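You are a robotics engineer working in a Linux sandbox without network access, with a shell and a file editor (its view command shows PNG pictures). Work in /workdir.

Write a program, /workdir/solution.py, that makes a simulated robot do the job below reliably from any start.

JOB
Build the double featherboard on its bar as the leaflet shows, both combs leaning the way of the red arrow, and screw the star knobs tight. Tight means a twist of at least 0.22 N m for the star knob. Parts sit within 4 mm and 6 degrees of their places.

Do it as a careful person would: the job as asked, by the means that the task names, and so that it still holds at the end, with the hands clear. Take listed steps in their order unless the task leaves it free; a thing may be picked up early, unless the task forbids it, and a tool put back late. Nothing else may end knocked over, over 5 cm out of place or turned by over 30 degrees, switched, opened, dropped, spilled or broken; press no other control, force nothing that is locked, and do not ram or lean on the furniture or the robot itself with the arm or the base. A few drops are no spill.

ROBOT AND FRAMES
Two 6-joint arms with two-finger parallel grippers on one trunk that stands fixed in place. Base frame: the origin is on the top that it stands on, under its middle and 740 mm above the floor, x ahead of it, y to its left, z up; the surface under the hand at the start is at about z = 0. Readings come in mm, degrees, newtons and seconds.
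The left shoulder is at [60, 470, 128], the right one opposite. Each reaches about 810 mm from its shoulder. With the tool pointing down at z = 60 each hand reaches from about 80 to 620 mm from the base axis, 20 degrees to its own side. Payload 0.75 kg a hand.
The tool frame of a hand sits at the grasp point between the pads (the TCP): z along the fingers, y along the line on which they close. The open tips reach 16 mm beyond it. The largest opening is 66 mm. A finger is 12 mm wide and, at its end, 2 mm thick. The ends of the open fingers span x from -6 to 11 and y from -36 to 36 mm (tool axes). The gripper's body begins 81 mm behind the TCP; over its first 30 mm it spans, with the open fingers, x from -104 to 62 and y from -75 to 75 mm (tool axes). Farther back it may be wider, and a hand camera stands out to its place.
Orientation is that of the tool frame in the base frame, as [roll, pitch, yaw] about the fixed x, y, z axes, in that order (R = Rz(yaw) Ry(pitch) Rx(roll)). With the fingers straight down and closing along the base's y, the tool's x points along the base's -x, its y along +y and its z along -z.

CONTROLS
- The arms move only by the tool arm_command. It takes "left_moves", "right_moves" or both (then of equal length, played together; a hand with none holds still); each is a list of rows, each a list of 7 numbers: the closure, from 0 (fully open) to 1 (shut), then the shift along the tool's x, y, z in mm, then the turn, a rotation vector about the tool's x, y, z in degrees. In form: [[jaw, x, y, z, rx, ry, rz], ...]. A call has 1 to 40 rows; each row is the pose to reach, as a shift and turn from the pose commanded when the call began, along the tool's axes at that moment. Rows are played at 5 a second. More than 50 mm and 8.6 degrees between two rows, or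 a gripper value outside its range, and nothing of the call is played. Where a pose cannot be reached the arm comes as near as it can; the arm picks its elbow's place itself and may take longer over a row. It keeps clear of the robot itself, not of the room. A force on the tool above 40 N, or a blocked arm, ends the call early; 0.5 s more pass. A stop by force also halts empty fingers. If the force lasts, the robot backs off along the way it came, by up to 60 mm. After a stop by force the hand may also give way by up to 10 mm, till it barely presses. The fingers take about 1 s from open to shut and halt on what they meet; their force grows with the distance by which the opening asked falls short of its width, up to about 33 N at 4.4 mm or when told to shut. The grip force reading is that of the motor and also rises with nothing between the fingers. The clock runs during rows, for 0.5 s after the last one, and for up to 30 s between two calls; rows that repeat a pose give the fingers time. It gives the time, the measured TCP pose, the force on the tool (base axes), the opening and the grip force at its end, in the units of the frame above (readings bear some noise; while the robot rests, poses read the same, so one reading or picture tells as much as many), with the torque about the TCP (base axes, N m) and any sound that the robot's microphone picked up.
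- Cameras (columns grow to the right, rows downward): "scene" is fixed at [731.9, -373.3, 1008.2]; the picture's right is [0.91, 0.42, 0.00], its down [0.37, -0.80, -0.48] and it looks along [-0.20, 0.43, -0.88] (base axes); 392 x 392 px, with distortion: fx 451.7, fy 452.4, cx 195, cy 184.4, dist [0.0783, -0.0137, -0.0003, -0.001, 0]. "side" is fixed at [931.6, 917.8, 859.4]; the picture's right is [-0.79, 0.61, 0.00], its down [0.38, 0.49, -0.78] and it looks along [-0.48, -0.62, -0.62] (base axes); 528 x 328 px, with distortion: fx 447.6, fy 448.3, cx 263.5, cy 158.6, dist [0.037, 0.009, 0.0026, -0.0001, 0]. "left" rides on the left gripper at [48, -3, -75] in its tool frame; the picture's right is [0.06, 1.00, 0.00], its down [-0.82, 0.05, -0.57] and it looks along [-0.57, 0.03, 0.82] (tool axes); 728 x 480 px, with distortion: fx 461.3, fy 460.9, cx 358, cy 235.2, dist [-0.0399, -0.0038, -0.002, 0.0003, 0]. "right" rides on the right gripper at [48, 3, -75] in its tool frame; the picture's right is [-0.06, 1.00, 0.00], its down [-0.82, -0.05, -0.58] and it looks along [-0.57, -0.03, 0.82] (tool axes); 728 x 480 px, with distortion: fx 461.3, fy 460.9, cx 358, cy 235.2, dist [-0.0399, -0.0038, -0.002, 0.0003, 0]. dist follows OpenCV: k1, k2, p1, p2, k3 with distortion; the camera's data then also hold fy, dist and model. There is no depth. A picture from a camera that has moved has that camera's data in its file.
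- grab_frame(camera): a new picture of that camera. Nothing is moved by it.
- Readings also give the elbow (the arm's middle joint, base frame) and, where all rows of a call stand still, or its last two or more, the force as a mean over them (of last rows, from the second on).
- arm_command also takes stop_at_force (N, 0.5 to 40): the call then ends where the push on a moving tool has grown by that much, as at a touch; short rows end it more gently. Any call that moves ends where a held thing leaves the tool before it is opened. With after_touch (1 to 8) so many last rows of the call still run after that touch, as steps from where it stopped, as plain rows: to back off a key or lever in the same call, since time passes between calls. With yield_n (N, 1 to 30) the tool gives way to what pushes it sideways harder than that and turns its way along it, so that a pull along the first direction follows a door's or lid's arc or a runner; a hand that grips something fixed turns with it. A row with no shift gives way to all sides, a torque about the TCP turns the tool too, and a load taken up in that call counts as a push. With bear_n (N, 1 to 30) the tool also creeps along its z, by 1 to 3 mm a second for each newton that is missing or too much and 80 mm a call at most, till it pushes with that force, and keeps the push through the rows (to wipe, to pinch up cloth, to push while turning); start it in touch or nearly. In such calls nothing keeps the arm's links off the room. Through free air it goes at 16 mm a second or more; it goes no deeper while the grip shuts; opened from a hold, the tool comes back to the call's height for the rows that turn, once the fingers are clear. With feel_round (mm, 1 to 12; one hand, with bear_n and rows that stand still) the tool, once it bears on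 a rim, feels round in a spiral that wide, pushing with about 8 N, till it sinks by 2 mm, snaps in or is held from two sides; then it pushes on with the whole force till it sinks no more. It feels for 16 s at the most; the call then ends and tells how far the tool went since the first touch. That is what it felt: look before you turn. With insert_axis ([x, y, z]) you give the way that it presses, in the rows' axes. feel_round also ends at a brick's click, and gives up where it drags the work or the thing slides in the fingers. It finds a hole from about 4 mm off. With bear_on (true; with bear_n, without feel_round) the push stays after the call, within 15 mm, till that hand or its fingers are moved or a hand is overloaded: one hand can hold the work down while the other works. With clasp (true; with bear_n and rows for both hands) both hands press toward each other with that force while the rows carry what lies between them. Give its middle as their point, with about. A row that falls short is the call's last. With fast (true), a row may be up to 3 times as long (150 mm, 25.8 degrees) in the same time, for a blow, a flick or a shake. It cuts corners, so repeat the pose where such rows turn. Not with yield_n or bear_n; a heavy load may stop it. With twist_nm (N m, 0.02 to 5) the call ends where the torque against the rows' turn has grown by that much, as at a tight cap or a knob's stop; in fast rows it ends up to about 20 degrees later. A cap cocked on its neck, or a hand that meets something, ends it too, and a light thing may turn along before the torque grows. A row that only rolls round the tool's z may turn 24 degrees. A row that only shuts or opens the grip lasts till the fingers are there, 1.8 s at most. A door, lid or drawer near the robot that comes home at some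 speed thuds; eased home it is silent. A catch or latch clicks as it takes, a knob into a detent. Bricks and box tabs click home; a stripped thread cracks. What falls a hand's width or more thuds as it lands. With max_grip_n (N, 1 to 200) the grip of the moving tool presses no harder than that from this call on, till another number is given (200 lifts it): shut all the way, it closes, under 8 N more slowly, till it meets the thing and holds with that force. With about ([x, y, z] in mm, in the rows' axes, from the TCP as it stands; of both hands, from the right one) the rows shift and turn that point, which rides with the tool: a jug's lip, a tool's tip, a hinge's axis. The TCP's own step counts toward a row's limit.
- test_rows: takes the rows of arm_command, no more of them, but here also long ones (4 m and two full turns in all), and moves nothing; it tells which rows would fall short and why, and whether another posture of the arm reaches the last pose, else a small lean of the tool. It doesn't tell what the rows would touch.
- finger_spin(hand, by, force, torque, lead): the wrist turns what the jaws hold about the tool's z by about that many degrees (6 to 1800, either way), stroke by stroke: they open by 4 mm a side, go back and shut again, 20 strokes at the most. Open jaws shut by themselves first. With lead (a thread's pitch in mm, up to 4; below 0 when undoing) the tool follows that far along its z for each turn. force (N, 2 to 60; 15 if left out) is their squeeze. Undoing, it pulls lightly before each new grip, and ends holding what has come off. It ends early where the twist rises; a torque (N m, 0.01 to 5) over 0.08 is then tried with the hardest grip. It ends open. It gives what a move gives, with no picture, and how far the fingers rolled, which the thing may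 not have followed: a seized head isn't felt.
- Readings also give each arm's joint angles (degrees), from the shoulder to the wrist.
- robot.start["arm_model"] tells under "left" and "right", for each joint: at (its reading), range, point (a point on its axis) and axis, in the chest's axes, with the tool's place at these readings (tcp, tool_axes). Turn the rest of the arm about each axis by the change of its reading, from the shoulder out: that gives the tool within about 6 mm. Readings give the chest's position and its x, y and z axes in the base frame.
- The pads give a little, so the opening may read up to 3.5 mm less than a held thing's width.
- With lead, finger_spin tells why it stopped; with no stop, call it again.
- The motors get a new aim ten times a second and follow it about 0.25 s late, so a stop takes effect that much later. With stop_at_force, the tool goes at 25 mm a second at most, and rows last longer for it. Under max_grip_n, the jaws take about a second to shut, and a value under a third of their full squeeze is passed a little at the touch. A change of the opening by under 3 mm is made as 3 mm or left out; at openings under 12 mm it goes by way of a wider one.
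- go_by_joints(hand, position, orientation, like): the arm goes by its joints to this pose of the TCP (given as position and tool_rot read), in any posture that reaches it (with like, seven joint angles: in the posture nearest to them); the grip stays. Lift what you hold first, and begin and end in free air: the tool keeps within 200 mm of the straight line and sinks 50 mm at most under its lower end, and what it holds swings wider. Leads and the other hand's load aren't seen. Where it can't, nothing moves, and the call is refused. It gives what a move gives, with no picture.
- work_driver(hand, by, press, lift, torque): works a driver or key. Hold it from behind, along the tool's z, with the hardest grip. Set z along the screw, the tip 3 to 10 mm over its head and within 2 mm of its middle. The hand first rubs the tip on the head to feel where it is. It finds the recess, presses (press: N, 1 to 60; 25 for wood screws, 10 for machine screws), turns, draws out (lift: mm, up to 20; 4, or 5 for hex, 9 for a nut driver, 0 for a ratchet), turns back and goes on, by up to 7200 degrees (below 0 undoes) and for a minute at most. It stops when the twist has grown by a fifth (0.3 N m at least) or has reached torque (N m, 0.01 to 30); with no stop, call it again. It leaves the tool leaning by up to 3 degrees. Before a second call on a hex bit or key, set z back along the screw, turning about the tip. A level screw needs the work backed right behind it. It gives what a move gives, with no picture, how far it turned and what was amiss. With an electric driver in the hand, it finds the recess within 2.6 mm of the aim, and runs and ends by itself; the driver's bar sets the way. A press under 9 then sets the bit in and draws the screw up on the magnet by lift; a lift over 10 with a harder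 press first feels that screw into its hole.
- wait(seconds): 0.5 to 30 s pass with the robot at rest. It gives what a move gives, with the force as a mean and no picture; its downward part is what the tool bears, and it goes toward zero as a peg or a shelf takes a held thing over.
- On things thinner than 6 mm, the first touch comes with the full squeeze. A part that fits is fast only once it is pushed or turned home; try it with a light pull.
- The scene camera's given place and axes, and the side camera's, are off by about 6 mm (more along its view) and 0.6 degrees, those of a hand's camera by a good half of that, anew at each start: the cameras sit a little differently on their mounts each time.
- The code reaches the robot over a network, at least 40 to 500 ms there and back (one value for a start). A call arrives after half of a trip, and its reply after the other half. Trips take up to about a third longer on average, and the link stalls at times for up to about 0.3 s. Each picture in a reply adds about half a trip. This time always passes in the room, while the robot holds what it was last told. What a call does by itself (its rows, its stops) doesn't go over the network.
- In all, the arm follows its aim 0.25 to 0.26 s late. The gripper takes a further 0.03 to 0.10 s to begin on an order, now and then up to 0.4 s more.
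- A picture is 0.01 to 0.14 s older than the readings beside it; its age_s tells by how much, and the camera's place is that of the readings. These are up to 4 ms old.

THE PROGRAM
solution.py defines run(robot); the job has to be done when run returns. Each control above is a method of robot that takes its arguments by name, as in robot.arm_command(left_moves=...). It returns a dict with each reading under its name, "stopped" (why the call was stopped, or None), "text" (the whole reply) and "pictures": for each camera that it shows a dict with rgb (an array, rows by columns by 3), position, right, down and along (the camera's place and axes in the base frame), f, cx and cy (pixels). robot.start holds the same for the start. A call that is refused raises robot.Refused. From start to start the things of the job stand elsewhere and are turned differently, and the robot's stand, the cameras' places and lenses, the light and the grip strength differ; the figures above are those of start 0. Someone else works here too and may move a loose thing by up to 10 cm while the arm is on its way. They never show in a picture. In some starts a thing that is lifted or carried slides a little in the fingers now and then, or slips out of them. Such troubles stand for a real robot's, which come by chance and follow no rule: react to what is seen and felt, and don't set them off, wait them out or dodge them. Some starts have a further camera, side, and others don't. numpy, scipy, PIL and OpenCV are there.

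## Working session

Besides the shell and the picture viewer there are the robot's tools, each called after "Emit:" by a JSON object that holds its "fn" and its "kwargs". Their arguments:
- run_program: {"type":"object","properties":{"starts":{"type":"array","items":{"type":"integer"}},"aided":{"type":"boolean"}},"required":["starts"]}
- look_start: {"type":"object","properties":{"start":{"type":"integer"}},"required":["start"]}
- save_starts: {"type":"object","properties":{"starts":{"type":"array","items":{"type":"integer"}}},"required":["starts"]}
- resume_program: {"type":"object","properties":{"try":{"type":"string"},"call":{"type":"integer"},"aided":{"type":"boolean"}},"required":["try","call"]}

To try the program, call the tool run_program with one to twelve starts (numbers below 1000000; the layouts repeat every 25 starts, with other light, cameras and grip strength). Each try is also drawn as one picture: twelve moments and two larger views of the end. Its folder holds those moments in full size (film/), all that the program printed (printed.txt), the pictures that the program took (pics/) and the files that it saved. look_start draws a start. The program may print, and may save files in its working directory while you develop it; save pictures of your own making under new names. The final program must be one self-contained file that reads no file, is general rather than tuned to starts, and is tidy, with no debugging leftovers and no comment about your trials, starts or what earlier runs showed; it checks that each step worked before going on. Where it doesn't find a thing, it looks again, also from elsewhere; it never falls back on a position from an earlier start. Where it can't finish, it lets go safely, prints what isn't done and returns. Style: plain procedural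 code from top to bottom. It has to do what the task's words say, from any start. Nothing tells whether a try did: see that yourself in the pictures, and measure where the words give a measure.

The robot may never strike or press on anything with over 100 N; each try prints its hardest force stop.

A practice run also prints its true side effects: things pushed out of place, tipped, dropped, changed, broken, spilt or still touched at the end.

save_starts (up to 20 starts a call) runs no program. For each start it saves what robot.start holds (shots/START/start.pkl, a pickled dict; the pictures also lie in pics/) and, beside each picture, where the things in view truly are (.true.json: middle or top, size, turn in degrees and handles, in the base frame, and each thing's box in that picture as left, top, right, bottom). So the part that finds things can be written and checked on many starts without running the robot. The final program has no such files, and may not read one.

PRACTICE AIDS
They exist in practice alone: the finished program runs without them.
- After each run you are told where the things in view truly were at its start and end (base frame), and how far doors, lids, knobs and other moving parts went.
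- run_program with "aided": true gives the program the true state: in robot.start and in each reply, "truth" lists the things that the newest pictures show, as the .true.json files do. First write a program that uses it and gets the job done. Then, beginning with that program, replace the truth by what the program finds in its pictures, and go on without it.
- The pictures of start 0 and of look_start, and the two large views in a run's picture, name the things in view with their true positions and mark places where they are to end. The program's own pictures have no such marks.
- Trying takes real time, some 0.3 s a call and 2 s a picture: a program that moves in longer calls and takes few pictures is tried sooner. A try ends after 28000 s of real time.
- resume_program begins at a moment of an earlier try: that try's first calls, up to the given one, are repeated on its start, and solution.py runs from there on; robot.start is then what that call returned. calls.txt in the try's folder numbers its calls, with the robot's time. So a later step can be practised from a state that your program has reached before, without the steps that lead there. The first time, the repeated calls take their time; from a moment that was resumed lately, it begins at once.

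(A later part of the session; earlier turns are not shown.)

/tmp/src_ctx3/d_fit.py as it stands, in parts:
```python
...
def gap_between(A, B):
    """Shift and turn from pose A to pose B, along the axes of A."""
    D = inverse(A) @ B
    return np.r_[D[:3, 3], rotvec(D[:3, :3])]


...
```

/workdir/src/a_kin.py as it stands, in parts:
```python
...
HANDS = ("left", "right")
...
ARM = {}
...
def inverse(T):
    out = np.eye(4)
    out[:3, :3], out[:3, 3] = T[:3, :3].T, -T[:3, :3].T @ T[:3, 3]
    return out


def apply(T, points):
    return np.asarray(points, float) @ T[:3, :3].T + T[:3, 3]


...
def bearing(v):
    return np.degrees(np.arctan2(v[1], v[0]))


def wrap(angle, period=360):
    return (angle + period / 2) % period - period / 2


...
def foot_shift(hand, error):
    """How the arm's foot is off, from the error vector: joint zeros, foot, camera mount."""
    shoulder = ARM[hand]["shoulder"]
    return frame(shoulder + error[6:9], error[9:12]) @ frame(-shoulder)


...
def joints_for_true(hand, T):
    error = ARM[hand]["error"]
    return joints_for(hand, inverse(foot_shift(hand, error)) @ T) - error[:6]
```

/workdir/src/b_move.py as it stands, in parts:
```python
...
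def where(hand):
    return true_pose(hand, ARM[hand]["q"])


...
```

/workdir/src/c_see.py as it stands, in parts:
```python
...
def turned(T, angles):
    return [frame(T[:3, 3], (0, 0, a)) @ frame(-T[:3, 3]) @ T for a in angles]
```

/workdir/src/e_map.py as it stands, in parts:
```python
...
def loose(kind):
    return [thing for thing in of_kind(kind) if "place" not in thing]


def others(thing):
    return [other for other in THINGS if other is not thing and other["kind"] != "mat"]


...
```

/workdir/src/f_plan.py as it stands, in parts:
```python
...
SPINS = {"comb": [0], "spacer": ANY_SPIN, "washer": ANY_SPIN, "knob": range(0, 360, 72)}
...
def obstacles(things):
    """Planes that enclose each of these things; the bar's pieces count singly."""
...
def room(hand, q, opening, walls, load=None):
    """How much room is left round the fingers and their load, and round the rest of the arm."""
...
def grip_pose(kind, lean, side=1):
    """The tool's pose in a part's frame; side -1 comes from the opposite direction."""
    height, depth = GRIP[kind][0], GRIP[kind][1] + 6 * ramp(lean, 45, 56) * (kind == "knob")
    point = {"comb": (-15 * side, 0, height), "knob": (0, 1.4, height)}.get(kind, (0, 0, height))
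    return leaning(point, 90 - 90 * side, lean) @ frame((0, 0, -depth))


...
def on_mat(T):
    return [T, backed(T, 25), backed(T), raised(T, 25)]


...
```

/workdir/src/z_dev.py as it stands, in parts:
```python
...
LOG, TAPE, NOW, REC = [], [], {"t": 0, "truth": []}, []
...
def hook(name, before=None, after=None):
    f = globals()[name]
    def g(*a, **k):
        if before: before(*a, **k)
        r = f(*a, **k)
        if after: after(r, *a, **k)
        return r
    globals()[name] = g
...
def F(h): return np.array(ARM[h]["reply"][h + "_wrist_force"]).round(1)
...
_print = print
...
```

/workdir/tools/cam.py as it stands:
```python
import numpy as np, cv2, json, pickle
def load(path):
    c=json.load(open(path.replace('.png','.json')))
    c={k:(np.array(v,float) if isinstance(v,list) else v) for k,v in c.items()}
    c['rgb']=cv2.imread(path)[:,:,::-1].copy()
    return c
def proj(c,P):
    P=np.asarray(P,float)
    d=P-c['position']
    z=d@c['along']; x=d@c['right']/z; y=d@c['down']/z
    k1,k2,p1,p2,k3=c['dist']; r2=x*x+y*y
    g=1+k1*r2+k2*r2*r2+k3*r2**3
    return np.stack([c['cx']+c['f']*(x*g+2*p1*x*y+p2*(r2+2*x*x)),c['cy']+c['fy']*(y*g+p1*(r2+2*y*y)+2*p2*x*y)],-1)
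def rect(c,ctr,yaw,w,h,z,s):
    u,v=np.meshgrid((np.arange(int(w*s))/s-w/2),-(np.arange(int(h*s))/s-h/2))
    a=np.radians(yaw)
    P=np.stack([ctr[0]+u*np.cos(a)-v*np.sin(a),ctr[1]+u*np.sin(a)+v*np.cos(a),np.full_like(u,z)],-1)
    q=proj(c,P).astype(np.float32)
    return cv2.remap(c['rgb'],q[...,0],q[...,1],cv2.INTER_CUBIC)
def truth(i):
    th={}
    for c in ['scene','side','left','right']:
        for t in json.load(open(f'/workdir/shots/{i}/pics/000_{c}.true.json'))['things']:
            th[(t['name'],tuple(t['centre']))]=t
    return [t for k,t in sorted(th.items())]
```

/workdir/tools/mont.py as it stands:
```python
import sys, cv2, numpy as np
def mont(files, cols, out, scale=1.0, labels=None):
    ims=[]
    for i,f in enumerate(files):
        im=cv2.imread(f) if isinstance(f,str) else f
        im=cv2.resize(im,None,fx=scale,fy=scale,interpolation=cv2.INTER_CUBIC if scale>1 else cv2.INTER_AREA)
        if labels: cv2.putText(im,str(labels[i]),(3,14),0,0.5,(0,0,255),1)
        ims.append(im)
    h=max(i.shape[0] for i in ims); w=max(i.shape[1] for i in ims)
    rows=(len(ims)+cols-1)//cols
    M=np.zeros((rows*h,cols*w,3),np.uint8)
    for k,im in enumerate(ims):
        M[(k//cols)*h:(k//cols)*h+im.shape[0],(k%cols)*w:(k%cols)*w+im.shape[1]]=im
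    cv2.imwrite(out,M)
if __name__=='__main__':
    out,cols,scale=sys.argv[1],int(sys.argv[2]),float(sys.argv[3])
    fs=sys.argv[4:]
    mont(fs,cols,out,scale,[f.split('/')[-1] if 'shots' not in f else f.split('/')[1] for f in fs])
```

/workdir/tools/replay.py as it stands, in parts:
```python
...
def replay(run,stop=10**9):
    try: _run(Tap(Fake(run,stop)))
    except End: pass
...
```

```bash
cd /workdir && grep -E "#(50[0-9]|51[0-9]|52[0-9]|53[0-9]|54[0-9]) " runs/029_start2/log.txt | cut -c1-260 | head -50; cat tools/tape.py; cat tools/replay.py
```

```text
 915.3 #510   close_in miss [-0.45  0.82  0.3 ] offset [ 1.45 -1.3  -0.64] [-0.4 -0.1  1.1]
 917.0 #511   shut 22.4 32.9 [-2.3 -1.6  2.3]
 919.8 #514    look r 
 919.8 #514   load [-2.39 -2.45 -1.43 -0.46  1.52 -0.01] ['f0.70', 'f0.51'] 35 f0.78 w 22.4 in bar [-260.59  -70.87   31.96] tilt [0.36 1.62] truth [530.0, -166.0, 42.0] yaw 90.0 tilt 0 z [41.0, 44.0]
 921.6 #515 STOPPED stopped in row 5 (right hand): the held thing left the tool; the commanded pose is now the measured one
 922.4 #516 PRINT Trouble: the right arm was stopped: stopped in row 5 (right hand): the held thing left the tool; the commanded pose is now the measured one
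 926.7 #519   visit washer [454.75 138.9   71.95]
 959.1 #525    look l co* f0.99 u0 | ba f0.96 u2 | wa* f0.39 c- X
 965.8 #528    look l co* f0.98 u0 | ba f0.98 u0 | wa* f0.20 c- X | wa* f0.84 u5
 997.4 #535    look r co* f0.97 u2 | wa* f0.24 c+ f0.40 X
1026.7 #542    look l co* f0.99 u0 | ba f0.88 u0 | wa* f0.37 c- X | wa* f0.85 u12
1026.7 #542   visited False [454.75 138.9   71.95] truth [454.0, 50.0, 74.0] yaw 61.0 tilt 0 z [73.0, 76.0] [['load']]
1026.7 #542 NOTFITTED peg [-259.86  -75.35    1.31] -90.04 
1036.5 #545   add_from washer (array([ 530., -143.,    9.]), 0)
1036.5 #545   visit washer [ 525.73 -159.23    9.  ]
1052.3 #549    look r kn f0.82 u4
1052.3 #549   visited True [ 531.66 -145.18    9.06] truth [532.0, -145.0, 11.0] yaw 97.0 tilt 0 z [9.0, 12.0] [['load'], ['wa', 'c+', 'f0.98', 'u9']]
1052.3 #549 PRINT Trouble: no grip brings a washer to its place
exec(open('/workdir/tools/pre.py').read())
def load_tape(run):
    st,T=pickle.load(open(glob.glob(f'/workdir/runs/{run}*/tape.pkl')[0],'rb')); return st,T
def pics(T):
    return {k+1:list(o['pictures'].values())[0] for k,(n,a,o) in enumerate(T) if n=='grab_frame'}
def img(p): return cv2.imdecode(p['rgb'],1)[:,:,::-1].copy()
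if __name__=='__main__' and len(sys.argv)>2 and 'tape.py' in sys.argv[0]:
    st,T=load_tape(sys.argv[1]); P=pics(T); ims=[]
    for a in sys.argv[2:]:
        k=max(x for x in P if x<=int(a)); im=img(P[k]); cv2.putText(im,str(k),(5,20),0,.7,(0,255,255),2); ims.append(im)
    mont(ims,2 if len(ims)<5 else 3,'/workdir/view/m.png')
# replay a taped run through the present code; stops at call N (argv[2]) or where the calls differ
import sys,glob,pickle,os
REPLAY=True
for _f in sorted(glob.glob('/workdir/src/[a-w]_*.py'))+['/workdir/src/z_dev.py']: exec(compile(open(_f).read(),_f,'exec'))
sys.path.insert(0,'/workdir/tools')
from mont import mont
class End(BaseException): pass
class Fake:
    class Refused(Exception): pass
    def __init__(s,run,stop):
        s.start,s.T=pickle.load(open(glob.glob(f'/workdir/runs/{run}*/tape.pkl')[0],'rb')); s.k=0; s.stop=stop
    def __getattr__(s,name):
        def call(**k):
            if s.k>=min(s.stop,len(s.T)): raise End()
            n,a,o=s.T[s.k]
            if n!=name or sorted(a)!=sorted(k): _print('diverged at',s.k+1,n,name); raise End()
            s.k+=1
            return dict(o,pictures={c:dict(p,rgb=cv2.imdecode(p['rgb'],1)) for c,p in o['pictures'].items()})
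        return call
PICS={}
hook('hand_picture',after=lambda r,*a:PICS.__setitem__(len(TAPE),r))
def replay(run,stop=10**9):
    try: _run(Tap(Fake(run,stop)))
    except End: pass
def draw(pic,things,s=1,col=(0,255,0),im=None):
    if im is None: im=cv2.resize(pic['rgb'][:,:,::-1],None,fx=s,fy=s,interpolation=cv2.INTER_CUBIC)
    for t in things:
        for x,y in clear_edges(pic,t['kind'],t['pose'],cover(pic,others(t)))[1]: cv2.circle(im,(int((x+.5)*s),int((y+.5)*s)),1,col,-1)
    return im
if 'replay.py' in sys.argv[0]:
    replay(sys.argv[1],int(sys.argv[2]) if len(sys.argv)>2 else 10**9)
    _print('\n'.join(l[:220] for l in LOG[-int(sys.argv[3]) if len(sys.argv)>3 else -12:]))
```

View /workdir/runs/029_start2/film.png

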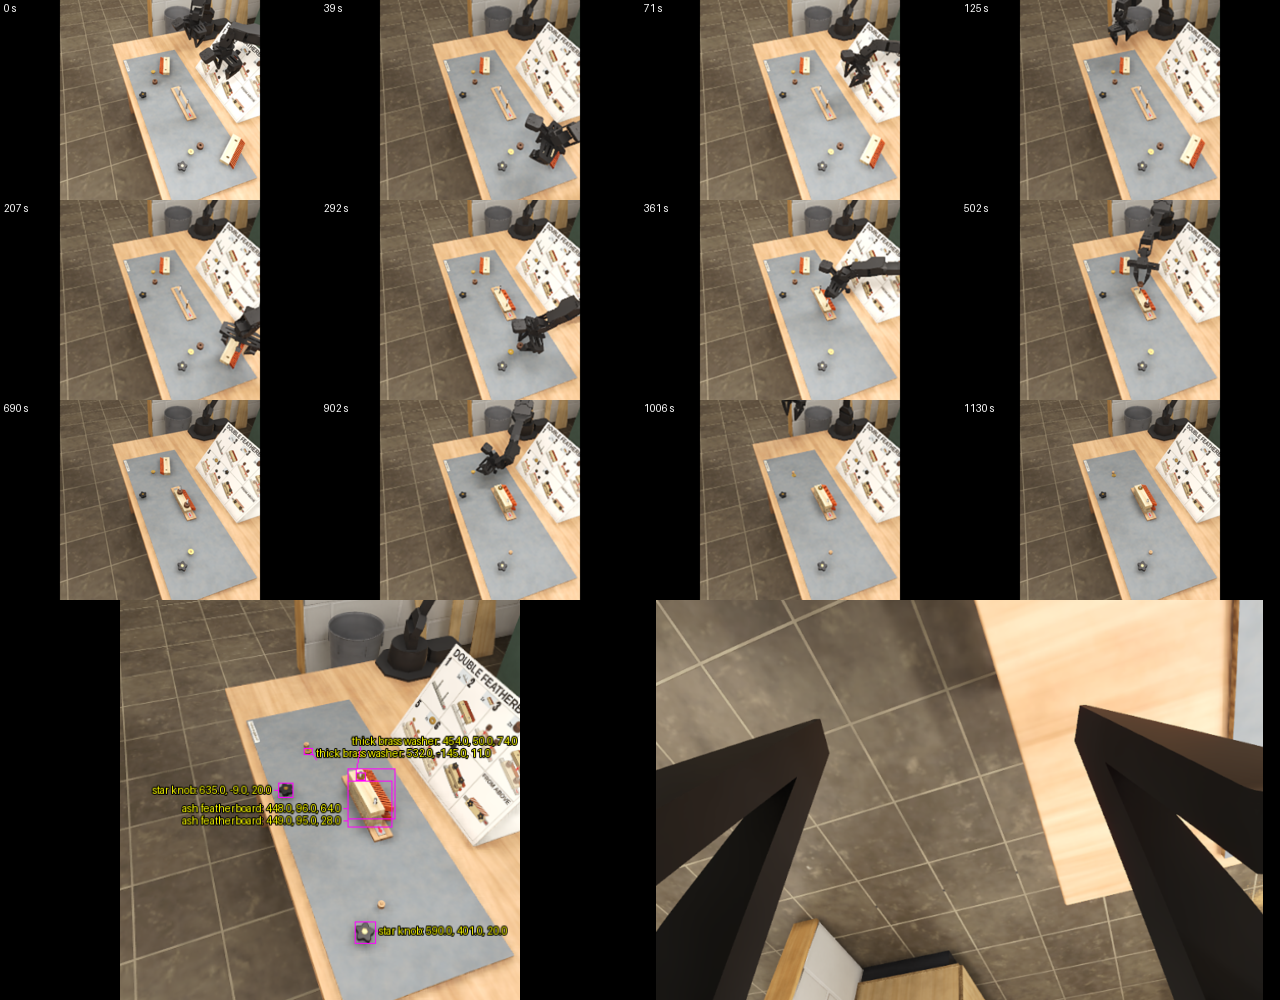

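```bash
cd /workdir && python tools/tape.py 029_start2 340 514 549 373
```

```text
(no output)
```

View /workdir/view/m.png

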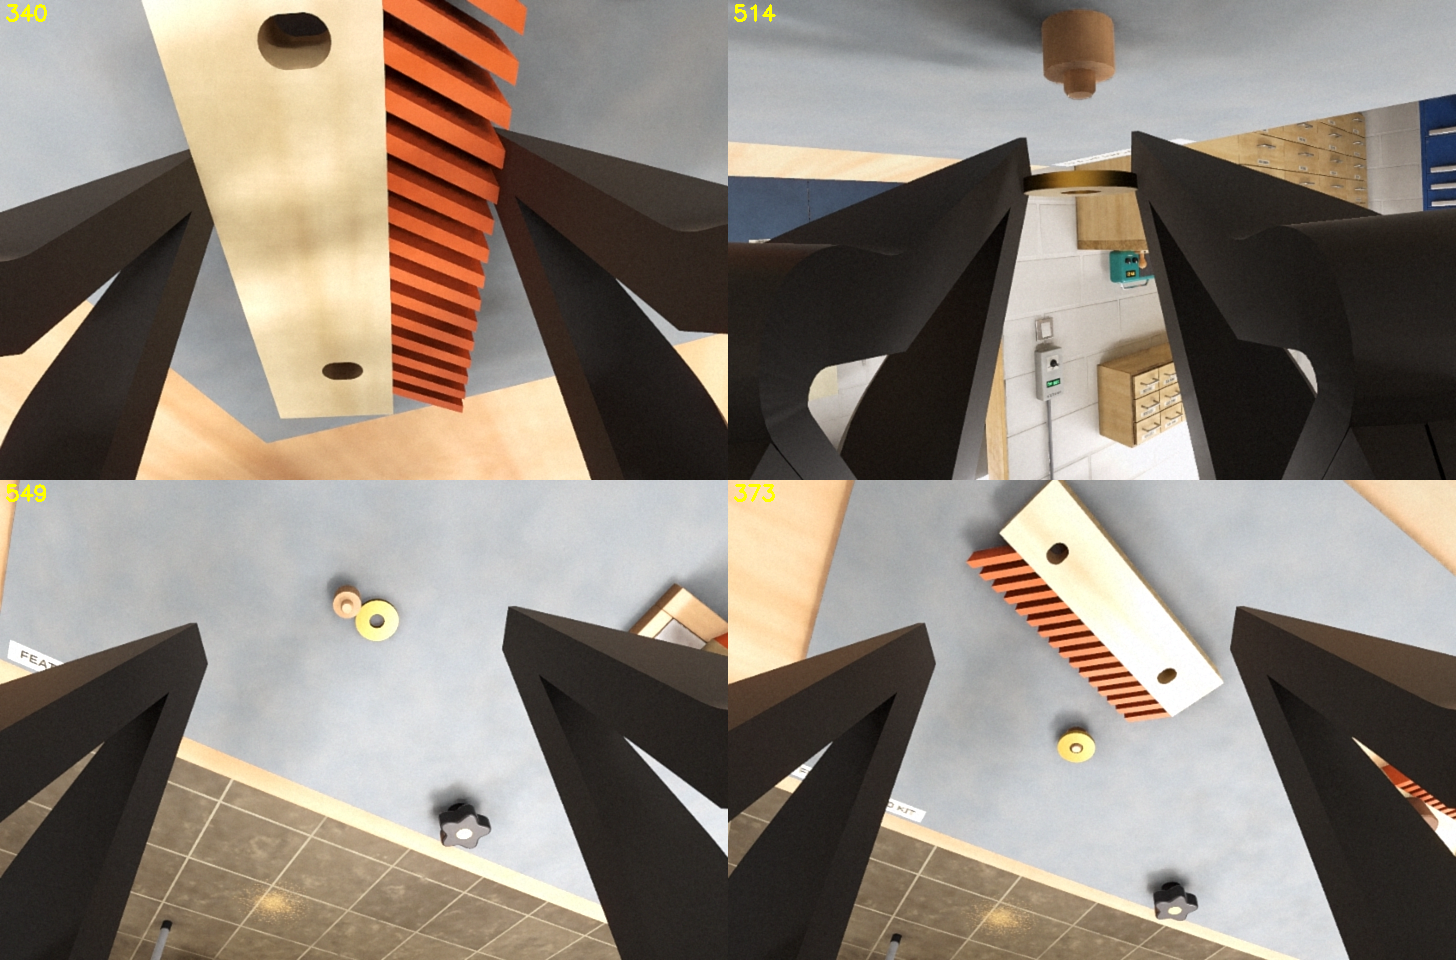

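```bash
cd /workdir && ls -l --time-style=full-iso runs/029*/{solution.py,tape.pkl,film.png} runs/028*/{solution.py,tape.pkl,film.png} | awk '{print $7,$9,$5}'; df -h /workdir | tail -1; grep -E "#(41[0-9]|42[0-9]|43[0-9]|44[0-9]|45[0-9]|46[0-9]|47[0-9]) " runs/029_start10/log.txt | cut -c1-240 | head -40
```

```text
00:00:00.000000000 runs/028_start1/film.png 1155907
17:31:16.139090041 runs/028_start1/solution.py 68549
17:44:10.343105698 runs/028_start1/tape.pkl 42079572
00:00:00.000000000 runs/029_start10/film.png 1124523
17:48:57.255591221 runs/029_start10/solution.py 70391
17:58:13.011141240 runs/029_start10/tape.pkl 38769393
00:00:00.000000000 runs/029_start2/film.png 1239975
17:48:57.655474977 runs/029_start2/solution.py 70391
17:56:23.599136626 runs/029_start2/tape.pkl 42033150
00:00:00.000000000 runs/029_start3/film.png 1177503
17:48:57.537247572 runs/029_start3/solution.py 70391
18:03:44.939155240 runs/029_start3/tape.pkl 44184709
00:00:00.000000000 runs/029_start5/film.png 1082379
17:48:57.440288573 runs/029_start5/solution.py 70391
18:02:53.979153091 runs/029_start5/tape.pkl 49773227
/dev/vda        252G  3.9G   78G   5% /
 786.4 #412   shut 35.8 33.3 [-3.8 -2.9  1.2]
 789.4 #413   stroke z 72.55 72 idle 0.07 M 0.07 w 35.5 off [ 2.05 -0.88  3.06] [-2.  -2.4 -0.5] False
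 795.3 #416   shut 35.8 32.9 [-3.4 -1.7  0.4]
 798.3 #417   stroke z 72.3 72 idle 0.07 M 0.05 w 35.5 off [ 1.55 -0.98  5.01] [-1.6 -3.   0.3] False
 805.2 #423    look r co* f0.98 u2 | kn* f0.75 u5 | wa* f0.88 u3 | wa* f0.95 u6
 821.9 #436 PRINT Trouble: something keeps the fingers from a grip
 827.1 #439 STROKES ('right', 40, np.float64(10.396597763136299), 72)
 829.7 #442    look r co* f0.99 u3 | kn* f0.74 u6 | wa* f0.96 u1 | wa* f0.91 u1
 843.5 #454   close_in miss [-0.59  0.03  0.06] offset [-0.66  2.02 -0.95] [-3.1 -2.8 -0.1]
 845.2 #455   shut 36.0 33.1 [-1.8 -3.9  1.4]
 848.0 #456   stroke z 72.03 70 idle 0.07 M 0.03 w 35.8 off [ 0.32 -0.68  3.03] [-2.5 -4.9 -0.5] False
 854.2 #459   shut 35.8 33.2 [-2.3 -2.9  0.2]
 857.1 #460   stroke z 71.79 72 idle 0.07 M 0.11 w 35.8 off [ 2.33 -0.89  3.97] [-2.8 -3.5  0.7] False
 864.1 #463   shut 35.5 33.9 [-1.7 -2.6  1.5]
 867.1 #464   stroke z 71.54 72 idle 0.07 M 0.01 w 35.5 off [ 2.82 -1.07  4.02] [-0.4 -3.6  0.4] False
 873.0 #467   shut 35.8 33.5 [-3.7 -2.6 -0.4]
 875.9 #468   stroke z 71.29 72 idle 0.07 M 0.03 w 35.5 off [ 1.43 -1.1   4.37] [-1.2 -2.   0.7] False
 881.8 #471   shut 35.8 33.0 [-3.2 -1.3 -0.7]
 884.7 #472   stroke z 71.04 72 idle 0.07 M 0.05 w 35.5 off [ 0.83 -1.2   3.61] [-1.3 -4.5 -0.3] False
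 890.5 #475   shut 35.8 32.9 [-2.1 -2.1  2.5]
 893.4 #476   stroke z 70.79 72 idle 0.07 M 0.08 w 35.5 off [ 1.93 -0.99  3.17] [-0.2 -3.5 -0.5] False
 899.5 #479   shut 35.8 32.2 [-1.5 -2.5  0.9]
```

```bash
cd /workdir && cat tools/d1.py; cat tools/sum.py; cat tools/pre.py | head -40; ls shots | head -40
```

```text
exec(open('/workdir/tools/pre.py').read())
from cam import truth
LV=[("comb", 9.6,9.6), ("spacer", 27.6,27.6), ("comb", 45.6,45.6), ("washer", 63.6,73), ("knob", 66.3,74)]
def job(i):
    st=pickle.load(open(f'shots/{i}/start.pkl','rb')); reset(st); t0=time.time()
    for t in truths(truth(i)): THINGS.append(t)
    bar=of_kind('bar')[0]['pose']; out=[]
    lean=lambda G:round(np.degrees(np.arccos(-G[2,2])))
    for kind,z,zr in LV:
        places=[frame((x,-SLOT_Y*(kind=='comb'),zr)) for x in ((0,) if kind=='comb' else (STUD,-STUD))]; s=kind[0]+':'
        for k in range(6):
            if not places: break
            try: p=plan_move(kind,[t for t in of_kind(kind) if 'built' not in t],places)
            except RuntimeError: s+='FAIL'; break
            s+='%s%d/%.0f%s'%(p['hand'][0],lean(p['grip']),p['cost'],' ' if p['place'] is not None else '>'); p['thing']['pose']=bar@p['to']
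            if p['place'] is not None:
                p['thing']['built']=1; places=[S for S in places if S is not p['place']]
                if kind=='knob':
                    try: h,l,e,w=plan_strokes(p['thing']); s+='[%s%d %d %d]'%(h[0],l,e+w/2-bearing(p['thing']['pose'][:3,3]-ARM[h]['shoulder']),w)
                    except RuntimeError: s+='[FAIL]'
                p['thing']['pose']=raised(p['thing']['pose'],z-zr)
        out.append(s)
    return '%2d %.0fs '%(i,time.time()-t0)+' '.join(out)
from multiprocessing import Pool
for r in Pool(2).imap(job,[int(a) for a in sys.argv[1:]] or range(25)): print(r)
# brief report of runs: python tools/sum.py 029 [030 ...]
import sys,glob,re
import numpy as np
for pre in sys.argv[1:]:
  for d in sorted(glob.glob(f'/workdir/runs/{pre}*'),key=lambda s:int(s.split('start')[-1])):
    try: L=open(d+'/log.txt').read().split('\n')
    except FileNotFoundError: print(d,'no log'); continue
    print('==',d.split('/')[-1],[l for l in L if 'END' in l][0].strip()); tries=[]; n=0; last=''
    for l in L:
        if ' studs ' in l:
            k=l.count('[')-(1 if 'None' in l else 2); tries.append(str(k)+('!' if 'None' in l else ''))
        if 'PLAN' in l: tries.append(' '+l.split()[3][0]+l.split()[4][0]+l.split()[6]+('>' if l.endswith('stop') else ':'))
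        if ' load ' in l:
            g=np.array(re.search(r'load \[([^\]]*)\]',l).group(1).split(),float)
            if np.abs(g[:3]).max()>2 or np.abs(g[3:]).max()>3 or float(re.search(r' f(-?[\d.]+) w',l).group(1))<.55: print('  ',l[:210])
        if 'stroke z' in l:
            n+=1
            if l.endswith('True'): print('   strokes',n,l[l.index('idle'):l.index(' off')]); n=0
        if any(w in l for w in ('PRINT Tr','PRINT Not','STOPPED','REFUSED','TEXT','Traceback','Error','visited','NOTFITTED',' sweep ')): print('  ',l[:210])
    print('  ',''.join(tries))
import glob,pickle,time,sys
for _f in sorted(glob.glob('/workdir/src/[a-w]_*.py')): exec(compile(open(_f).read(),_f,'exec'))
np.set_printoptions(precision=2,suppress=True,linewidth=200)
sys.path.insert(0,'/workdir/tools')
from mont import mont
DATA=['024_start3']+[f'025_start{i}' for i in range(4,14)]
KIND={'featherboard':'comb','board':'mat'}
def truths(ts):
    out=[]
    for t in ts:
        k=t['name'].split()[-1]; k=KIND.get(k,k)
        out.append(dict(kind=k,pose=frame([*t['centre'][:2],9 if k=='mat' else t['foot_top_z'][0]],(0,0,t['yaw']-(90 if k=='knob' else 0)))))
    return out
def draw(pic,things,s=1,col=(0,255,0),im=None):
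    if im is None: im=cv2.resize(pic['rgb'][:,:,::-1],None,fx=s,fy=s,interpolation=cv2.INTER_CUBIC)
    for p in [apply(t['pose'],so) for t in things for c,so in SOLIDS[t['kind']]]+list(pic['fingers']):
        cv2.polylines(im,[cv2.convexHull(np.clip((pixels(pic,p)+.5)*s,-9000,9000).round().astype(np.int32))],True,col,1)
    return im
def reset(st):
    for L in (THINGS,MARKS,VIEWS): L.clear()
    DOUBT['all']=np.diag(np.tile(ERROR_SIGMA,2)**2)
    for h in HANDS:
        set_up_arm(h,st)
PER={'mat':180,'knob':72,'spacer':1e-9,'washer':1e-9}
def versus(t,tr):
    o=min([o for o in tr if o['kind']==t['kind']],key=lambda o:np.linalg.norm(o['pose'][:3,3]-t['pose'][:3,3]))
    return np.r_[(t['pose']-o['pose'])[:3,3],wrap(bearing(t['pose'][:3,0])-bearing(o['pose'][:3,0]),PER.get(t['kind'],360))]
REC=[]
def trace():
    global seek,fit_edges,surprise,sight
    s0,f0,u0,g0=seek,fit_edges,surprise,sight
    def sight(pic,t,*a,**k):
        REC.append([t['kind'][:2]]); r=g0(pic,t,*a,**k)
        if len(REC[-1])==1: REC.pop()
        elif not r: REC[-1].append('X')
        return r
    def seek(*a,**k):
        r=s0(*a,**k); REC and REC[-1].append('r%d s%.2f'%(np.max(a[3]),r[0])); return r
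    def fit_edges(*a,**k):
        r=f0(*a,**k); REC and REC[-1].append('f%.2f'%(r['share'] if r else -1)); return r
0
1
10
11
12
13
14
15
16
17
18
19
2
20
21
22
23
24
3
4
5
6
7
8
9
```

```bash
cd /workdir && cat > /tmp/t1.py <<'E'
import sys; sys.argv=['x']
exec(open('/workdir/tools/replay.py').read())
NOW['cT']=None
hook('close_in',lambda robot,h,T: NOW.__setitem__('cT',T))
def ca(r,robot,h,poses,off,*a):
    if 423<=len(TAPE)<=455 and NOW['cT'] is not None: _print(len(TAPE),gap_between(poses[-1],where(h)),(where(h)-poses[-1])[:3,3],'off',r,F(h), gap_between(NOW['cT'],poses[-1])[2].round())
hook('creep',after=ca)
replay('029_start10',456)
E
OMP_NUM_THREADS=1 python /tmp/t1.py; grep -E "stroke z" runs/029_start10/log.txt | tail -5 | cut -c1-200; grep -E "STROKES|PLAN knob|  map" runs/029_start10/log.txt | cut -c1-200
```

```text
429 [-2.18 -0.35 -1.61  0.49 -0.24 -0.07] [0.45 0.57 2.64] off [-1.09 -0.49 -3.61] [-2.2 -2.5 -0.1] -28.0
430 [-0.04 -0.56 -2.13  0.68 -0.23  0.18] [ 0.33 -1.41  1.66] off [-1.25  0.21 -4.44] [-0.9 -0.8  0.8] -20.0
431 [2.53 0.84 0.71 0.28 0.05 0.19] [-1.08 -1.32 -2.17] off [-0.71  0.87 -3.35] [-3.  -2.4 -1.4] -16.0
432 [2.81 0.92 0.66 0.32 0.06 0.11] [-1.19 -1.56 -2.31] off [-0.11  1.65 -2.2 ] [-3.5 -3.   0. ] -12.0
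433 [ 0.38 -0.14 -0.27  0.14  0.26 -0.2 ] [ 0.06 -0.48 -0.04] off [-0.14  1.89 -2.18] [-3.3 -3.1  0.4] -8.0
434 [-0.62 -0.68  1.78  0.08  0.26 -0.28] [ 0.94  1.48 -0.96] off [-0.62  1.15 -1.7 ] [-3.6 -3.  -1.2] -4.0
435 [-2.57 -2.58 -1.25  0.46 -0.33 -0.21] [2.74 0.71 2.61] off [-1.99  0.8  -3.  ] [-0.4 -1.4 -0.2] 0.0
436 [ 4.77  1.    4.24  0.21  0.37 -0.11] [-1.14 -0.75 -6.32] off [-1.42  1.17 -1.  ] [4.4 3.4 0. ] 0.0
Trouble: something keeps the fingers from a grip
448 [-0.82  0.61 -0.09  0.44 -0.04 -0.24] [-0.51  0.67  0.59] off [-0.64  1.11 -1.64] [-3.4 -3.  -0.2] -28.0
449 [ 0.63  0.09  0.1   0.43  0.06 -0.24] [-0.16 -0.4  -0.48] off [-0.56  1.31 -1.4 ] [-2.3 -2.8  0.3] -20.0
450 [ 0.16 -0.   -0.65  0.33  0.06 -0.24] [-0.09 -0.53  0.39] off [-0.51  1.58 -1.59] [-3.8 -2.9 -1.8] -16.0
451 [ 1.18  0.27  0.12  0.33  0.06 -0.23] [-0.41 -0.77 -0.85] off [-0.31  1.96 -1.17] [-3.4 -3.5 -0.4] -12.0
452 [ 0.31 -0.45  0.49  0.33  0.07 -0.23] [ 0.46 -0.   -0.58] off [-0.54  1.96 -0.88] [-3.7 -2.9 -1.6] -8.0
453 [-0.06 -0.84 -0.06  0.43  0.07 -0.23] [ 0.83 -0.14  0.09] off [-0.95  2.03 -0.93] [-3.9 -3.5 -0.8] -4.0
454 [ 0.02  0.59 -0.09  0.33  0.07 -0.23] [-0.59  0.03  0.06] off [-0.66  2.02 -0.95] [-3.1 -2.8 -0.1] 0.0
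1060.8 #573   stroke z 67.67 72 idle 0.07 M 0.08 0.06 0.04 0.1 w 35.5 off [ 0.72 -0.84  4.23] [-1.6 -2.7  1.5] False
1073.1 #581   stroke z 67.43 72 idle 0.07 M 0.07 0.08 0.06 0.09 0.08 w 35.5 off [ 0.72 -1.06  3.95] [-2.5 -4.6  0.1] False
1085.3 #588   stroke z 67.17 72 idle 0.07 M 0.1 0.05 0.05 0.04 w 35.5 off [ 0.32 -1.16  1.82] [-2.1 -4.2  0.8] False
1098.1 #596   stroke z 66.93 72 idle 0.07 M 0.09 0.06 0.08 0.15 0.1 w 35.5 off [ 2.02 -0.97  3.56] [-1.1 -3.9  0.8] False
1108.0 #602   stroke z 66.68 72 idle 0.07 M 0.35 0.43 0.15 w 35.5 off [ 2.08 -1.99  2.78] [3.2 2.2 1.1] True
 204.9 #78   map mat [551.32  44.77   9.  ] 90.0 
 204.9 #78   map leaflet [218.32 106.57   0.  ] 75.0 truth [217.0, 113.0, 133.0] yaw 77.0 tilt 0 z [0.0, 265.0]
 204.9 #78   map bar [507.83  44.93   8.85] 89.85 truth [505.0, 45.0, 49.0] yaw 90.0 tilt 0 z [9.0, 89.0]
 204.9 #78   map comb [470.39 231.87   8.96] 91.47 truth [467.0, 232.0, 18.0] yaw 92.0 tilt 0 z [9.0, 27.0]
 204.9 #78   map comb [ 410.48 -225.38    9.08] -69.4 truth [409.0, -226.0, 18.0] yaw -69.0 tilt 0 z [9.0, 27.0]
 204.9 #78   map spacer [ 537.21 -265.39    8.88] 0.01 truth [535.0, -265.0, 18.0] yaw -102.0 tilt 0 z [9.0, 27.0]
 204.9 #78   map spacer [534.53 285.07   8.97] 0.0 truth [531.0, 285.0, 18.0] yaw -73.0 tilt 0 z [9.0, 27.0]
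 204.9 #78   map washer [583.57 304.96  19.09] -0.0 truth [580.0, 305.0, 21.0] yaw 90.0 tilt 0 z [19.0, 22.0]
 204.9 #78   map washer [ 582.28 -215.49   19.01] -0.0 truth [580.0, -215.0, 21.0] yaw 90.0 tilt 0 z [19.0, 22.0]
 204.9 #78   map knob [674.9    6.35   9.08] 39.47 truth [671.0, 8.0, 20.0] yaw 129.0 tilt 0 z [9.0, 31.0]
 204.9 #78   map knob [678.75 -61.72   9.08] 38.18 truth [677.0, -60.0, 20.0] yaw 56.0 tilt 0 z [9.0, 31.0]
 640.6 #328 PLAN knob right lean 50 cost 5.04 at [679.92 -61.27   9.23] to [-45.   0.  74.] 
 704.2 #371 STROKES ('right', 40, np.float64(10.340500708381406), 72)
 827.1 #439 STROKES ('right', 40, np.float64(10.396597763136299), 72)
```

```bash
cd /workdir && cat > /tmp/t2.py <<'E'
import sys; sys.argv=['x']
exec(open('/workdir/tools/replay.py').read())
replay('029_start10',327)
_print(ARM['right']['lengths'],ARM['right']['bend'],ARM['right']['range'],ARM['right']['error'],ARM['left']['error'])
k=max(loose('knob'),key=lambda t:t['pose'][1,3]); _print(k['pose'][:3,3])
walls=obstacles(others(k))
for hand in HANDS:
  for lean in (53,56,58,60,62):
    for side in (1,-1):
        G=grip_pose('knob',lean,side)
        for A in turned(k['pose'],SPINS['knob']):
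            T=A@G; q=joints_for_true(hand,T); out=k['pose'][:3,3]-ARM[hand]['shoulder']
            d=wrap(bearing(T[:3,2])-bearing(out))
            if abs(d)<25:
                w=T[:3,3]-T[:3,2]*ARM[hand]['lengths'][2]
                w=apply(inverse(foot_shift(hand,ARM[hand]['error'])),w)
                _print(hand,lean,side,'head %.0f'%d,'span %.0f'%np.linalg.norm(w-ARM[hand]['shoulder']),q,[np.round(room(hand,joints_for_true(hand,B),52,walls)) for B in on_mat(T)])
E
OMP_NUM_THREADS=1 python /tmp/t2.py
```

```text
(np.float64(305.8541645948278), np.float64(300.00708324971265), np.float64(199.74255931072875)) 11.23653332246046 [[-175.  175.]
 [-104.   70.]
 [   2.  178.]
 [-175.  175.]
 [-105.  126.]
 [-175.  175.]] [-0.54 -0.14  0.02  0.93 -0.07 -2.04  1.65  1.21 -0.84  0.05  0.12 -0.04 -1.28  0.19 -1.73 -0.22 -0.12 -0.11] [-0.52 -0.34 -0.15  0.62 -2.11  2.83 -1.29  2.73 -0.92  0.06  0.37 -0.04 -3.57 -1.79 -0.91  0.5   0.14  0.15]
[676.33   6.54   9.17]
left 53 1 head 4 span 608 [-37.59  76.51  11.38   6.58  41.77 -11.59] [array([  8., -36.]), array([ 23., -13.]), array([18., -2.]), array([ 32., -30.])]
left 56 1 head 4 span 600 [-37.66  69.25  27.53   9.68  30.04 -14.95] [array([  9., -20.]), array([ 23., -11.]), array([13., -4.]), array([ 31., -17.])]
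left 58 1 head 4 span 596 [-37.7   67.44  32.37  12.09  25.13 -17.4 ] [array([  9., -17.]), array([ 22., -11.]), array([10., -5.]), array([ 31., -16.])]
left 60 1 head 4 span 592 [-37.73  66.22  36.04  15.33  20.84 -20.67] [array([  9., -16.]), array([ 21., -10.]), array([ 8., -6.]), array([ 31., -15.])]
left 62 1 head 4 span 588 [-37.77  65.37  39.02  20.03  16.95 -25.38] [array([  9., -16.]), array([ 21., -10.]), array([ 7., -7.]), array([ 31., -15.])]
right 53 1 head 2 span 611 [37.97 76.58 11.22  1.58 39.41 -1.21] [array([-1., 12.]), array([ 6., 15.]), array([17., 17.]), array([18., 28.])]
right 56 1 head 2 span 603 [37.94 71.56 22.83  2.46 29.84 -2.14] [array([-1.,  9.]), array([ 5., 10.]), array([12., 11.]), array([19., 26.])]
right 58 1 head 2 span 599 [37.93 69.11 28.96  3.33 24.18 -3.03] [array([-3.,  5.]), array([4., 6.]), array([9., 7.]), array([18., 22.])]
right 60 1 head 2 span 595 [37.91 67.61 33.2   4.47 19.46 -4.18] [array([-5.,  2.]), array([2., 1.]), array([8., 2.]), array([17., 18.])]
right 62 1 head 2 span 591 [37.9  66.6  36.5   6.13 15.2  -5.85] [array([-6., -2.]), array([ 1., -3.]), array([ 7., -2.]), array([16., 15.])]
```

```bash
cd /workdir && grep -E "PLAN knob|studs| load |  down|FITTED" runs/029_start3/log.txt | sed -n '/PLAN knob/,$p' | cut -c1-250; echo; grep -E "PLAN knob|studs| load |  down|FITTED" runs/029_start5/log.txt | sed -n '/PLAN knob/,$p' | cut -c1-250 | head -20
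```

```text
 679.8 #361 PLAN knob left lean 30 cost 2.21 at [635.61 156.93   9.21] to [45. -0. 74.] 
 730.0 #382   load [ 2.09 -0.14  0.63  0.12 -0.63 -0.71] ['f0.74', 'f0.24'] 35 f0.74 w 35.8 in bar [ 111.12 -127.95   18.09] tilt [0.79 0.99] truth [633.0, 154.0, 38.0] yaw 166.0 tilt 1 z [26.0, 49.0]
 738.7 #386   load [-0.03  0.01  0.06  0.04 -0.01 -0.18] ['f0.71', 'f0.17'] 35 f0.72 w 35.8 in bar [ 44.29   1.72 110.96] tilt [ 0.15 -0.51] truth [503.0, 87.0, 130.0] yaw 153.0 tilt 1 z [119.0, 142.0]
 756.3 #397   studs None [ 0.7 -0.9  7.1] [ 1.  -0.7  3.2] [ 0.1 -1.4  0.6] [-0.6 -2.9  0.4] [-0.9 -2.   0.4] [-0.8 -0.1  0.5] [-1.2  0.4  0.5] [ 2.1 -1.5  4.1]
 759.9 #400   load [-0.02 -0.   -0.01 -0.07  0.03 -0.09] ['f0.71', 'f0.22'] 35 f0.71 w 35.8 in bar [45.8   2.76 99.94] tilt [ 0.47 -0.06] truth [502.0, 89.0, 119.0] yaw 153.0 tilt 0 z [108.0, 130.0]
 777.0 #411   studs None [ 0.6 -0.2  7.8] [ 0.3 -0.6  4.1] [-0.4 -1.6  0.4] [-0.9 -2.5  0.7] [-1.  -2.   0.7] [-0.  -0.9  0.4] [0.3 0.3 0.4] [ 2.9 -1.6  2.7]
 780.6 #414   load [ 0.06  0.02  0.01 -0.01 -0.01 -0.09] ['f0.69', 'f0.22'] 35 f0.69 w 35.8 in bar [ 46.31   4.43 100.92] tilt [0.55 0.01] truth [501.0, 89.0, 120.0] yaw 153.0 tilt 0 z [109.0, 131.0]
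 797.9 #425   studs None [ 0.7 -0.4  7.2] [-0.5 -0.5  3. ] [-0.3 -0.2  0.4] [-1.2 -1.3  0.3] [-1.5 -1.7  0.2] [-0.5 -0.4  0.4] [ 0.3 -0.2  0.2] [0.8 0.  4. ]
 801.5 #428   load [ 0.06  0.04  0.01  0.09 -0.15  0.07] ['f0.70', 'f0.23'] 35 f0.72 w 35.8 in bar [ 46.5    3.57 101.55] tilt [0.59 0.05] truth [501.0, 89.0, 121.0] yaw 154.0 tilt 0 z [110.0, 132.0]
 818.7 #439   studs None [ 0.  -0.6  7.6] [ 0.1 -0.8  2.9] [ 0.1 -0.7  0.4] [-0.8 -2.2  0.3] [-1.  -1.7  0.3] [-0.2 -0.1  0.2] [-1.7 -0.3  0.3] [ 2.2 -0.8  6.3]
 822.3 #442   load [ 0.04  0.03  0.04  0.11 -0.1   0.08] ['f0.71', 'f0.20'] 35 f0.72 w 35.8 in bar [ 46.42   2.22 100.35] tilt [ 0.34 -0.1 ] truth [503.0, 89.0, 120.0] yaw 153.0 tilt 0 z [109.0, 131.0]
 837.3 #454   load [ 0.16 -0.04  0.01 -0.1  -0.71  0.01] ['f0.72', 'f0.23'] 35 f0.72 w 35.8 in bar [47.57  1.59 74.68] tilt [ 0.26 -0.02] truth [503.0, 91.0, 94.0] yaw 153.0 tilt 0 z [83.0, 105.0]
 837.3 #454   studs [-2.3   2.42 -2.64] [ 0.1 -0.4  8.6] [-1.2 -0.2  2.9] [-0.9 -0.4  0.6] [-1.7 -1.8  0.4] [-1.9 -1.1  0.3] [ 1.   1.4 -5.4] [ 2.9 -1.8  0.3]
 838.9 #455   down [2.55 1.89 0.65] [ 1. -1.  3.]
 844.2 #460 FITTED knob [45.41 -0.12 74.08] 45.64 truth [504.0, 91.0, 94.0] yaw 153.0 tilt 0 z [83.0, 105.0]
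1212.6 #674 PLAN knob right lean 30 cost 2.14 at [ 560.62 -292.14    9.03] to [-45.   0.  74.] 
1252.5 #694   load [ 1.14 -1.16  0.67 -0.1  -0.69 -1.17] ['f0.68', 'f0.27'] 35 f0.69 w 36.0 in bar [-340.35  -52.5    22.28] tilt [-0.45  1.21] truth [559.0, -295.0, 42.0] yaw -68.0 tilt 0 z [30.0, 53.0]
1264.2 #698   load [ 0.02 -0.    0.01  0.03 -0.   -0.24] ['f0.68', 'f0.26'] 35 f0.71 w 36.0 in bar [-44.12  -1.71 116.67] tilt [ 0.8  -0.44] truth [509.0, 1.0, 136.0] yaw -45.0 tilt 2 z [124.0, 148.0]
1281.3 #709   studs None [ 0.2 -0.4  8.2] [ 0.4 -0.5  3.9] [0.4 0.  0.6] [ 1.6 -1.2  0.4] [ 1.  -0.6  0.4] [-0.   0.2  0.3] [-1.9  0.  -0.1] [2.2 1.9 1.1]
1284.9 #712   load [ 0.17 -0.03  0.07 -0.06 -0.74 -0.26] ['f0.73', 'f0.22'] 35 f0.73 w 36.0 in bar [-47.73   1.41 106.22] tilt [-0.35  0.87] truth [506.0, -2.0, 125.0] yaw -44.0 tilt 1 z [114.0, 136.0]
1302.2 #723   studs None [0.2 1.4 4.5] [0.6 1.4 3. ] [0.5 1.  0.4] [ 1.2 -1.   0.4] [ 1.7 -1.4  0.4] [-0.4  0.5  0.4] [ 0.3 -1.3  0.6] [2.1 2.2 4.3]
1305.8 #726   load [ 0.03 -0.01  0.03 -0.05 -0.09  0.09] ['f0.72', 'f0.28'] 35 f0.72 w 35.8 in bar [-46.92   1.19 102.09] tilt [-0.02  0.34] truth [506.0, -1.0, 121.0] yaw -44.0 tilt 1 z [110.0, 132.0]
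1322.8 #737   studs None [0.3 0.2 4.5] [-0.2  1.1  1.9] [0.1 1.  0.4] [ 1.5 -0.3  0.5] [ 2.3 -1.2  0.3] [0.1 0.3 0.4] [-2.5 -0.6 -2.5] [2.8 2.  0.1]
1326.4 #740   load [-0.12  0.02 -0.11  0.48  0.47  0.19] ['f0.73', 'f0.19'] 35 f0.73 w 35.8 in bar [-46.44   3.58 100.08] tilt [ 0.03 -0.28] truth [504.0, -1.0, 119.0] yaw -45.0 tilt 1 z [108.0, 131.0]
1343.6 #751   studs None [0.1 0.1 8.6] [ 0.6 -0.3  4. ] [ 0.6 -0.9  0.5] [ 1.2 -2.9  0.5] [ 1.1 -1.4  0.5] [-0.8  0.3  0.5] [ 0.  -0.3  0.4] [0.7 1.7 2.7]
1347.2 #754   load [ 0.02 -0.01  0.01 -0.08 -0.   -0.16] ['f0.73', 'f0.21'] 35 f0.73 w 35.8 in bar [-46.81   1.4  100.05] tilt [0.05 0.44] truth [506.0, -1.0, 119.0] yaw -45.0 tilt 1 z [108.0, 131.0]
1364.1 #765   studs None [0.4 0.2 5.1] [0.1 0.6 0.6] [ 1.1 -0.   0.6] [ 1.7 -1.4  0.4] [ 1.8 -0.8  0.7] [-0.7  1.   0.5] [-1.6  0.9  0.5] [ 0.1 -0.1 -0.7]
1367.7 #768   load [ 0.01 -0.01 -0.01 -0.03 -0.12 -0.03] ['f0.73', 'f0.28'] 35 f0.73 w 35.8 in bar [-45.91   1.58 104.71] tilt [-0.19  0.24] truth [506.0, 0.0, 124.0] yaw -45.0 tilt 1 z [113.0, 135.0]
1382.3 #780   load [ 0.18 -0.07 -0.02  0.28 -0.9  -0.19] ['f0.72', 'f0.17'] 35 f0.73 w 35.8 in bar [-47.39   1.43  74.66] tilt [-0.69  0.46] truth [506.0, -2.0, 94.0] yaw -45.0 tilt 0 z [83.0, 105.0]
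1382.3 #780   studs [-2.48 -1.29 -0.23] [-0.4 -0.6  5.7] [-0.1  0.5  1.5] [ 0.7 -0.   1.3] [ 1.6 -0.8  0.4] [ 1.8 -0.2  0.4] [-0.9  1.3 -5.2] [ 3.1  2.9 -1.4]
1383.9 #781   down [-1.96  0.78  0.53] [2.4 2.4 1.5]
1389.5 #786 FITTED knob [-45.42  -0.27  74.54] 135.61 truth [506.0, -1.0, 94.0] yaw -45.0 tilt 0 z [83.0, 105.0]

 717.6 #421 PLAN knob right lean 53 cost 7.54 at [651.37 -30.29   9.11] to [45. -0. 74.] 
 743.5 #443   load [-2.36  1.46 -0.34  0.18 -0.66 -1.43] ['f0.73', 'f0.25'] 35 f0.74 w 36.0 in bar [ -67.88 -140.08   18.22] tilt [ 0.26 -0.13] truth [648.0, -21.0, 39.0] yaw -14.0 tilt 0 z [28.0, 50.0]
 749.5 #447   load [ 0.13 -0.09 -0.06 -0.34 -0.02 -0.24] ['f0.74', 'f0.26'] 35 f0.74 w 36.0 in bar [ 45.8    0.59 104.52] tilt [-0.4  -0.17] truth [508.0, 93.0, 125.0] yaw -9.0 tilt 1 z [113.0, 136.0]
 765.5 #458   studs None [-1.2 -1.9 10.1] [-0.5 -0.3  3.3] [0.6 0.2 0.6] [ 1.8 -0.4 -0.6] [ 2.  -0.6 -0.6] [ 0.4  0.4 -0.6] [ 0.5 -0.2 -0.6] [2.2 4.7 3.3]
 768.8 #461   load [-0.04  0.04  0.02  0.18  0.08 -0.17] ['f0.74', 'f0.30'] 35 f0.74 w 36.0 in bar [43.34  2.5  99.36] tilt [0.15 0.33] truth [506.0, 91.0, 119.0] yaw -9.0 tilt 1 z [108.0, 131.0]
 784.8 #472   studs None [-1.1 -0.8  7.7] [-0.1 -0.7  3.5] [ 0.7 -0.2 -0.6] [ 1.5 -0.8 -0.4] [ 1.9 -0.8 -0.5] [ 0.2  1.3 -0.5] [ 0.3 -0.4 -0.6] [1.1 1.6 2.2]
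 788.2 #475   load [-0.09 -0.11  0.02 -0.01  0.09 -0.37] ['f0.76', 'f0.29'] 35 f0.76 w 36.0 in bar [44.2   0.28 97.37] tilt [-0.28  0.04] truth [508.0, 92.0, 117.0] yaw -8.0 tilt 1 z [106.0, 129.0]
 803.7 #486   studs None [-0.5 -0.9 10.7] [-0.7 -1.4  6.1] [-0.7 -1.5 -0.5] [ 0.5 -1.4 -0.5] [ 0.8 -1.4 -0.5] [ 0.4  0.3 -0.4] [ 0.5  0.4 -0.4] [1.3 1.7 2.1]
 807.1 #489   load [ 0.1  -0.   -0.01  0.07  0.01 -0.29] ['f0.74', 'f0.29'] 35 f0.75 w 35.8 in bar [44.78  3.42 97.84] tilt [-0.16  0.45] truth [505.0, 92.0, 118.0] yaw -8.0 tilt 1 z [106.0, 129.0]
 823.2 #500   studs None [ 0.1 -0.8  8.1] [-0.1 -1.3  2.7] [-0.6 -1.3 -0.6] [ 0.9 -1.  -0.5] [ 0.9 -1.1 -0.5] [ 0.4  1.  -0.7] [ 0.1  1.2 -0.6] [3.  2.3 3.6]
 826.6 #503   load [-0.08  0.2  -0.01  0.01  0.14  0.57] ['f0.74', 'f0.31'] 35 f0.74 w 35.8 in bar [45.1   1.   97.17] tilt [-0.05  0.33] truth [507.0, 93.0, 117.0] yaw -8.0 tilt 1 z [106.0, 129.0]
 842.6 #514   studs None [0.1 0.6 8.5] [0.9 0.3 3.4] [ 1.2  0.9 -0.7] [ 2.1  0.2 -0.3] [ 1.2 -0.6 -0.5] [-0.4 -1.  -0.6] [ 0.1 -2.  -0.4] [2.1 1.1 3.6]
 846.0 #517   load [-0.02 -0.03 -0.   -0.12  0.11  0.12] ['f0.72', 'f0.27'] 35 f0.75 w 35.8 in bar [44.59  0.68 96.17] tilt [-0.26  0.14] truth [508.0, 92.0, 116.0] yaw -8.0 tilt 1 z [105.0, 128.0]
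 862.1 #528   studs None [-0.7 -0.2  9.6] [-0.  -0.3  8.2] [ 0.3 -0.3  2. ] [ 1.1 -0.4 -0.7] [ 1.4 -0.5 -0.7] [ 0.2 -0.2 -0.5] [-0.7 -0.6 -0.3] [0.9 0.6 1.2]
 865.5 #531   load [ 0.04  0.09 -0.02  0.24  0.1  -0.  ] ['f0.77', 'f0.34'] 35 f0.77 w 35.8 in bar [42.21  1.22 99.52] tilt [-0.39  0.43] truth [507.0, 90.0, 119.0] yaw -8.0 tilt 1 z [108.0, 131.0]
 879.4 #543   load [-0.09 -0.03 -0.03  0.01 -0.2  -0.47] ['f0.75', 'f0.30'] 35 f0.75 w 35.8 in bar [42.21  1.91 73.61] tilt [ 0.68 -0.41] truth [506.0, 89.0, 94.0] yaw -8.0 tilt 0 z [83.0, 105.0]
 879.4 #543   studs [-0.58 -3.46 -5.04] [1.1 0.4 8.2] [1.7 0.9 3.5] [ 1.7  1.1 -0.5] [ 1.5  0.4 -0.6] [ 1.5 -0.7 -0.4] [-2.8 -1.1 -6.2] [ 2.5  2.8 -0.3]
 880.8 #544   down [-2.3  1.1 -0.3] [-5.9 -5.9  0.4]
 886.7 #549 FITTED knob [44.55  0.25 74.46] -45.89 truth [507.0, 90.0, 94.0] yaw -8.0 tilt 0 z [83.0, 105.0]
1255.3 #762 PLAN knob right lean 35 cost 1.98 at [ 609.34 -293.41    9.26] to [-45.   0.  74.] 
```

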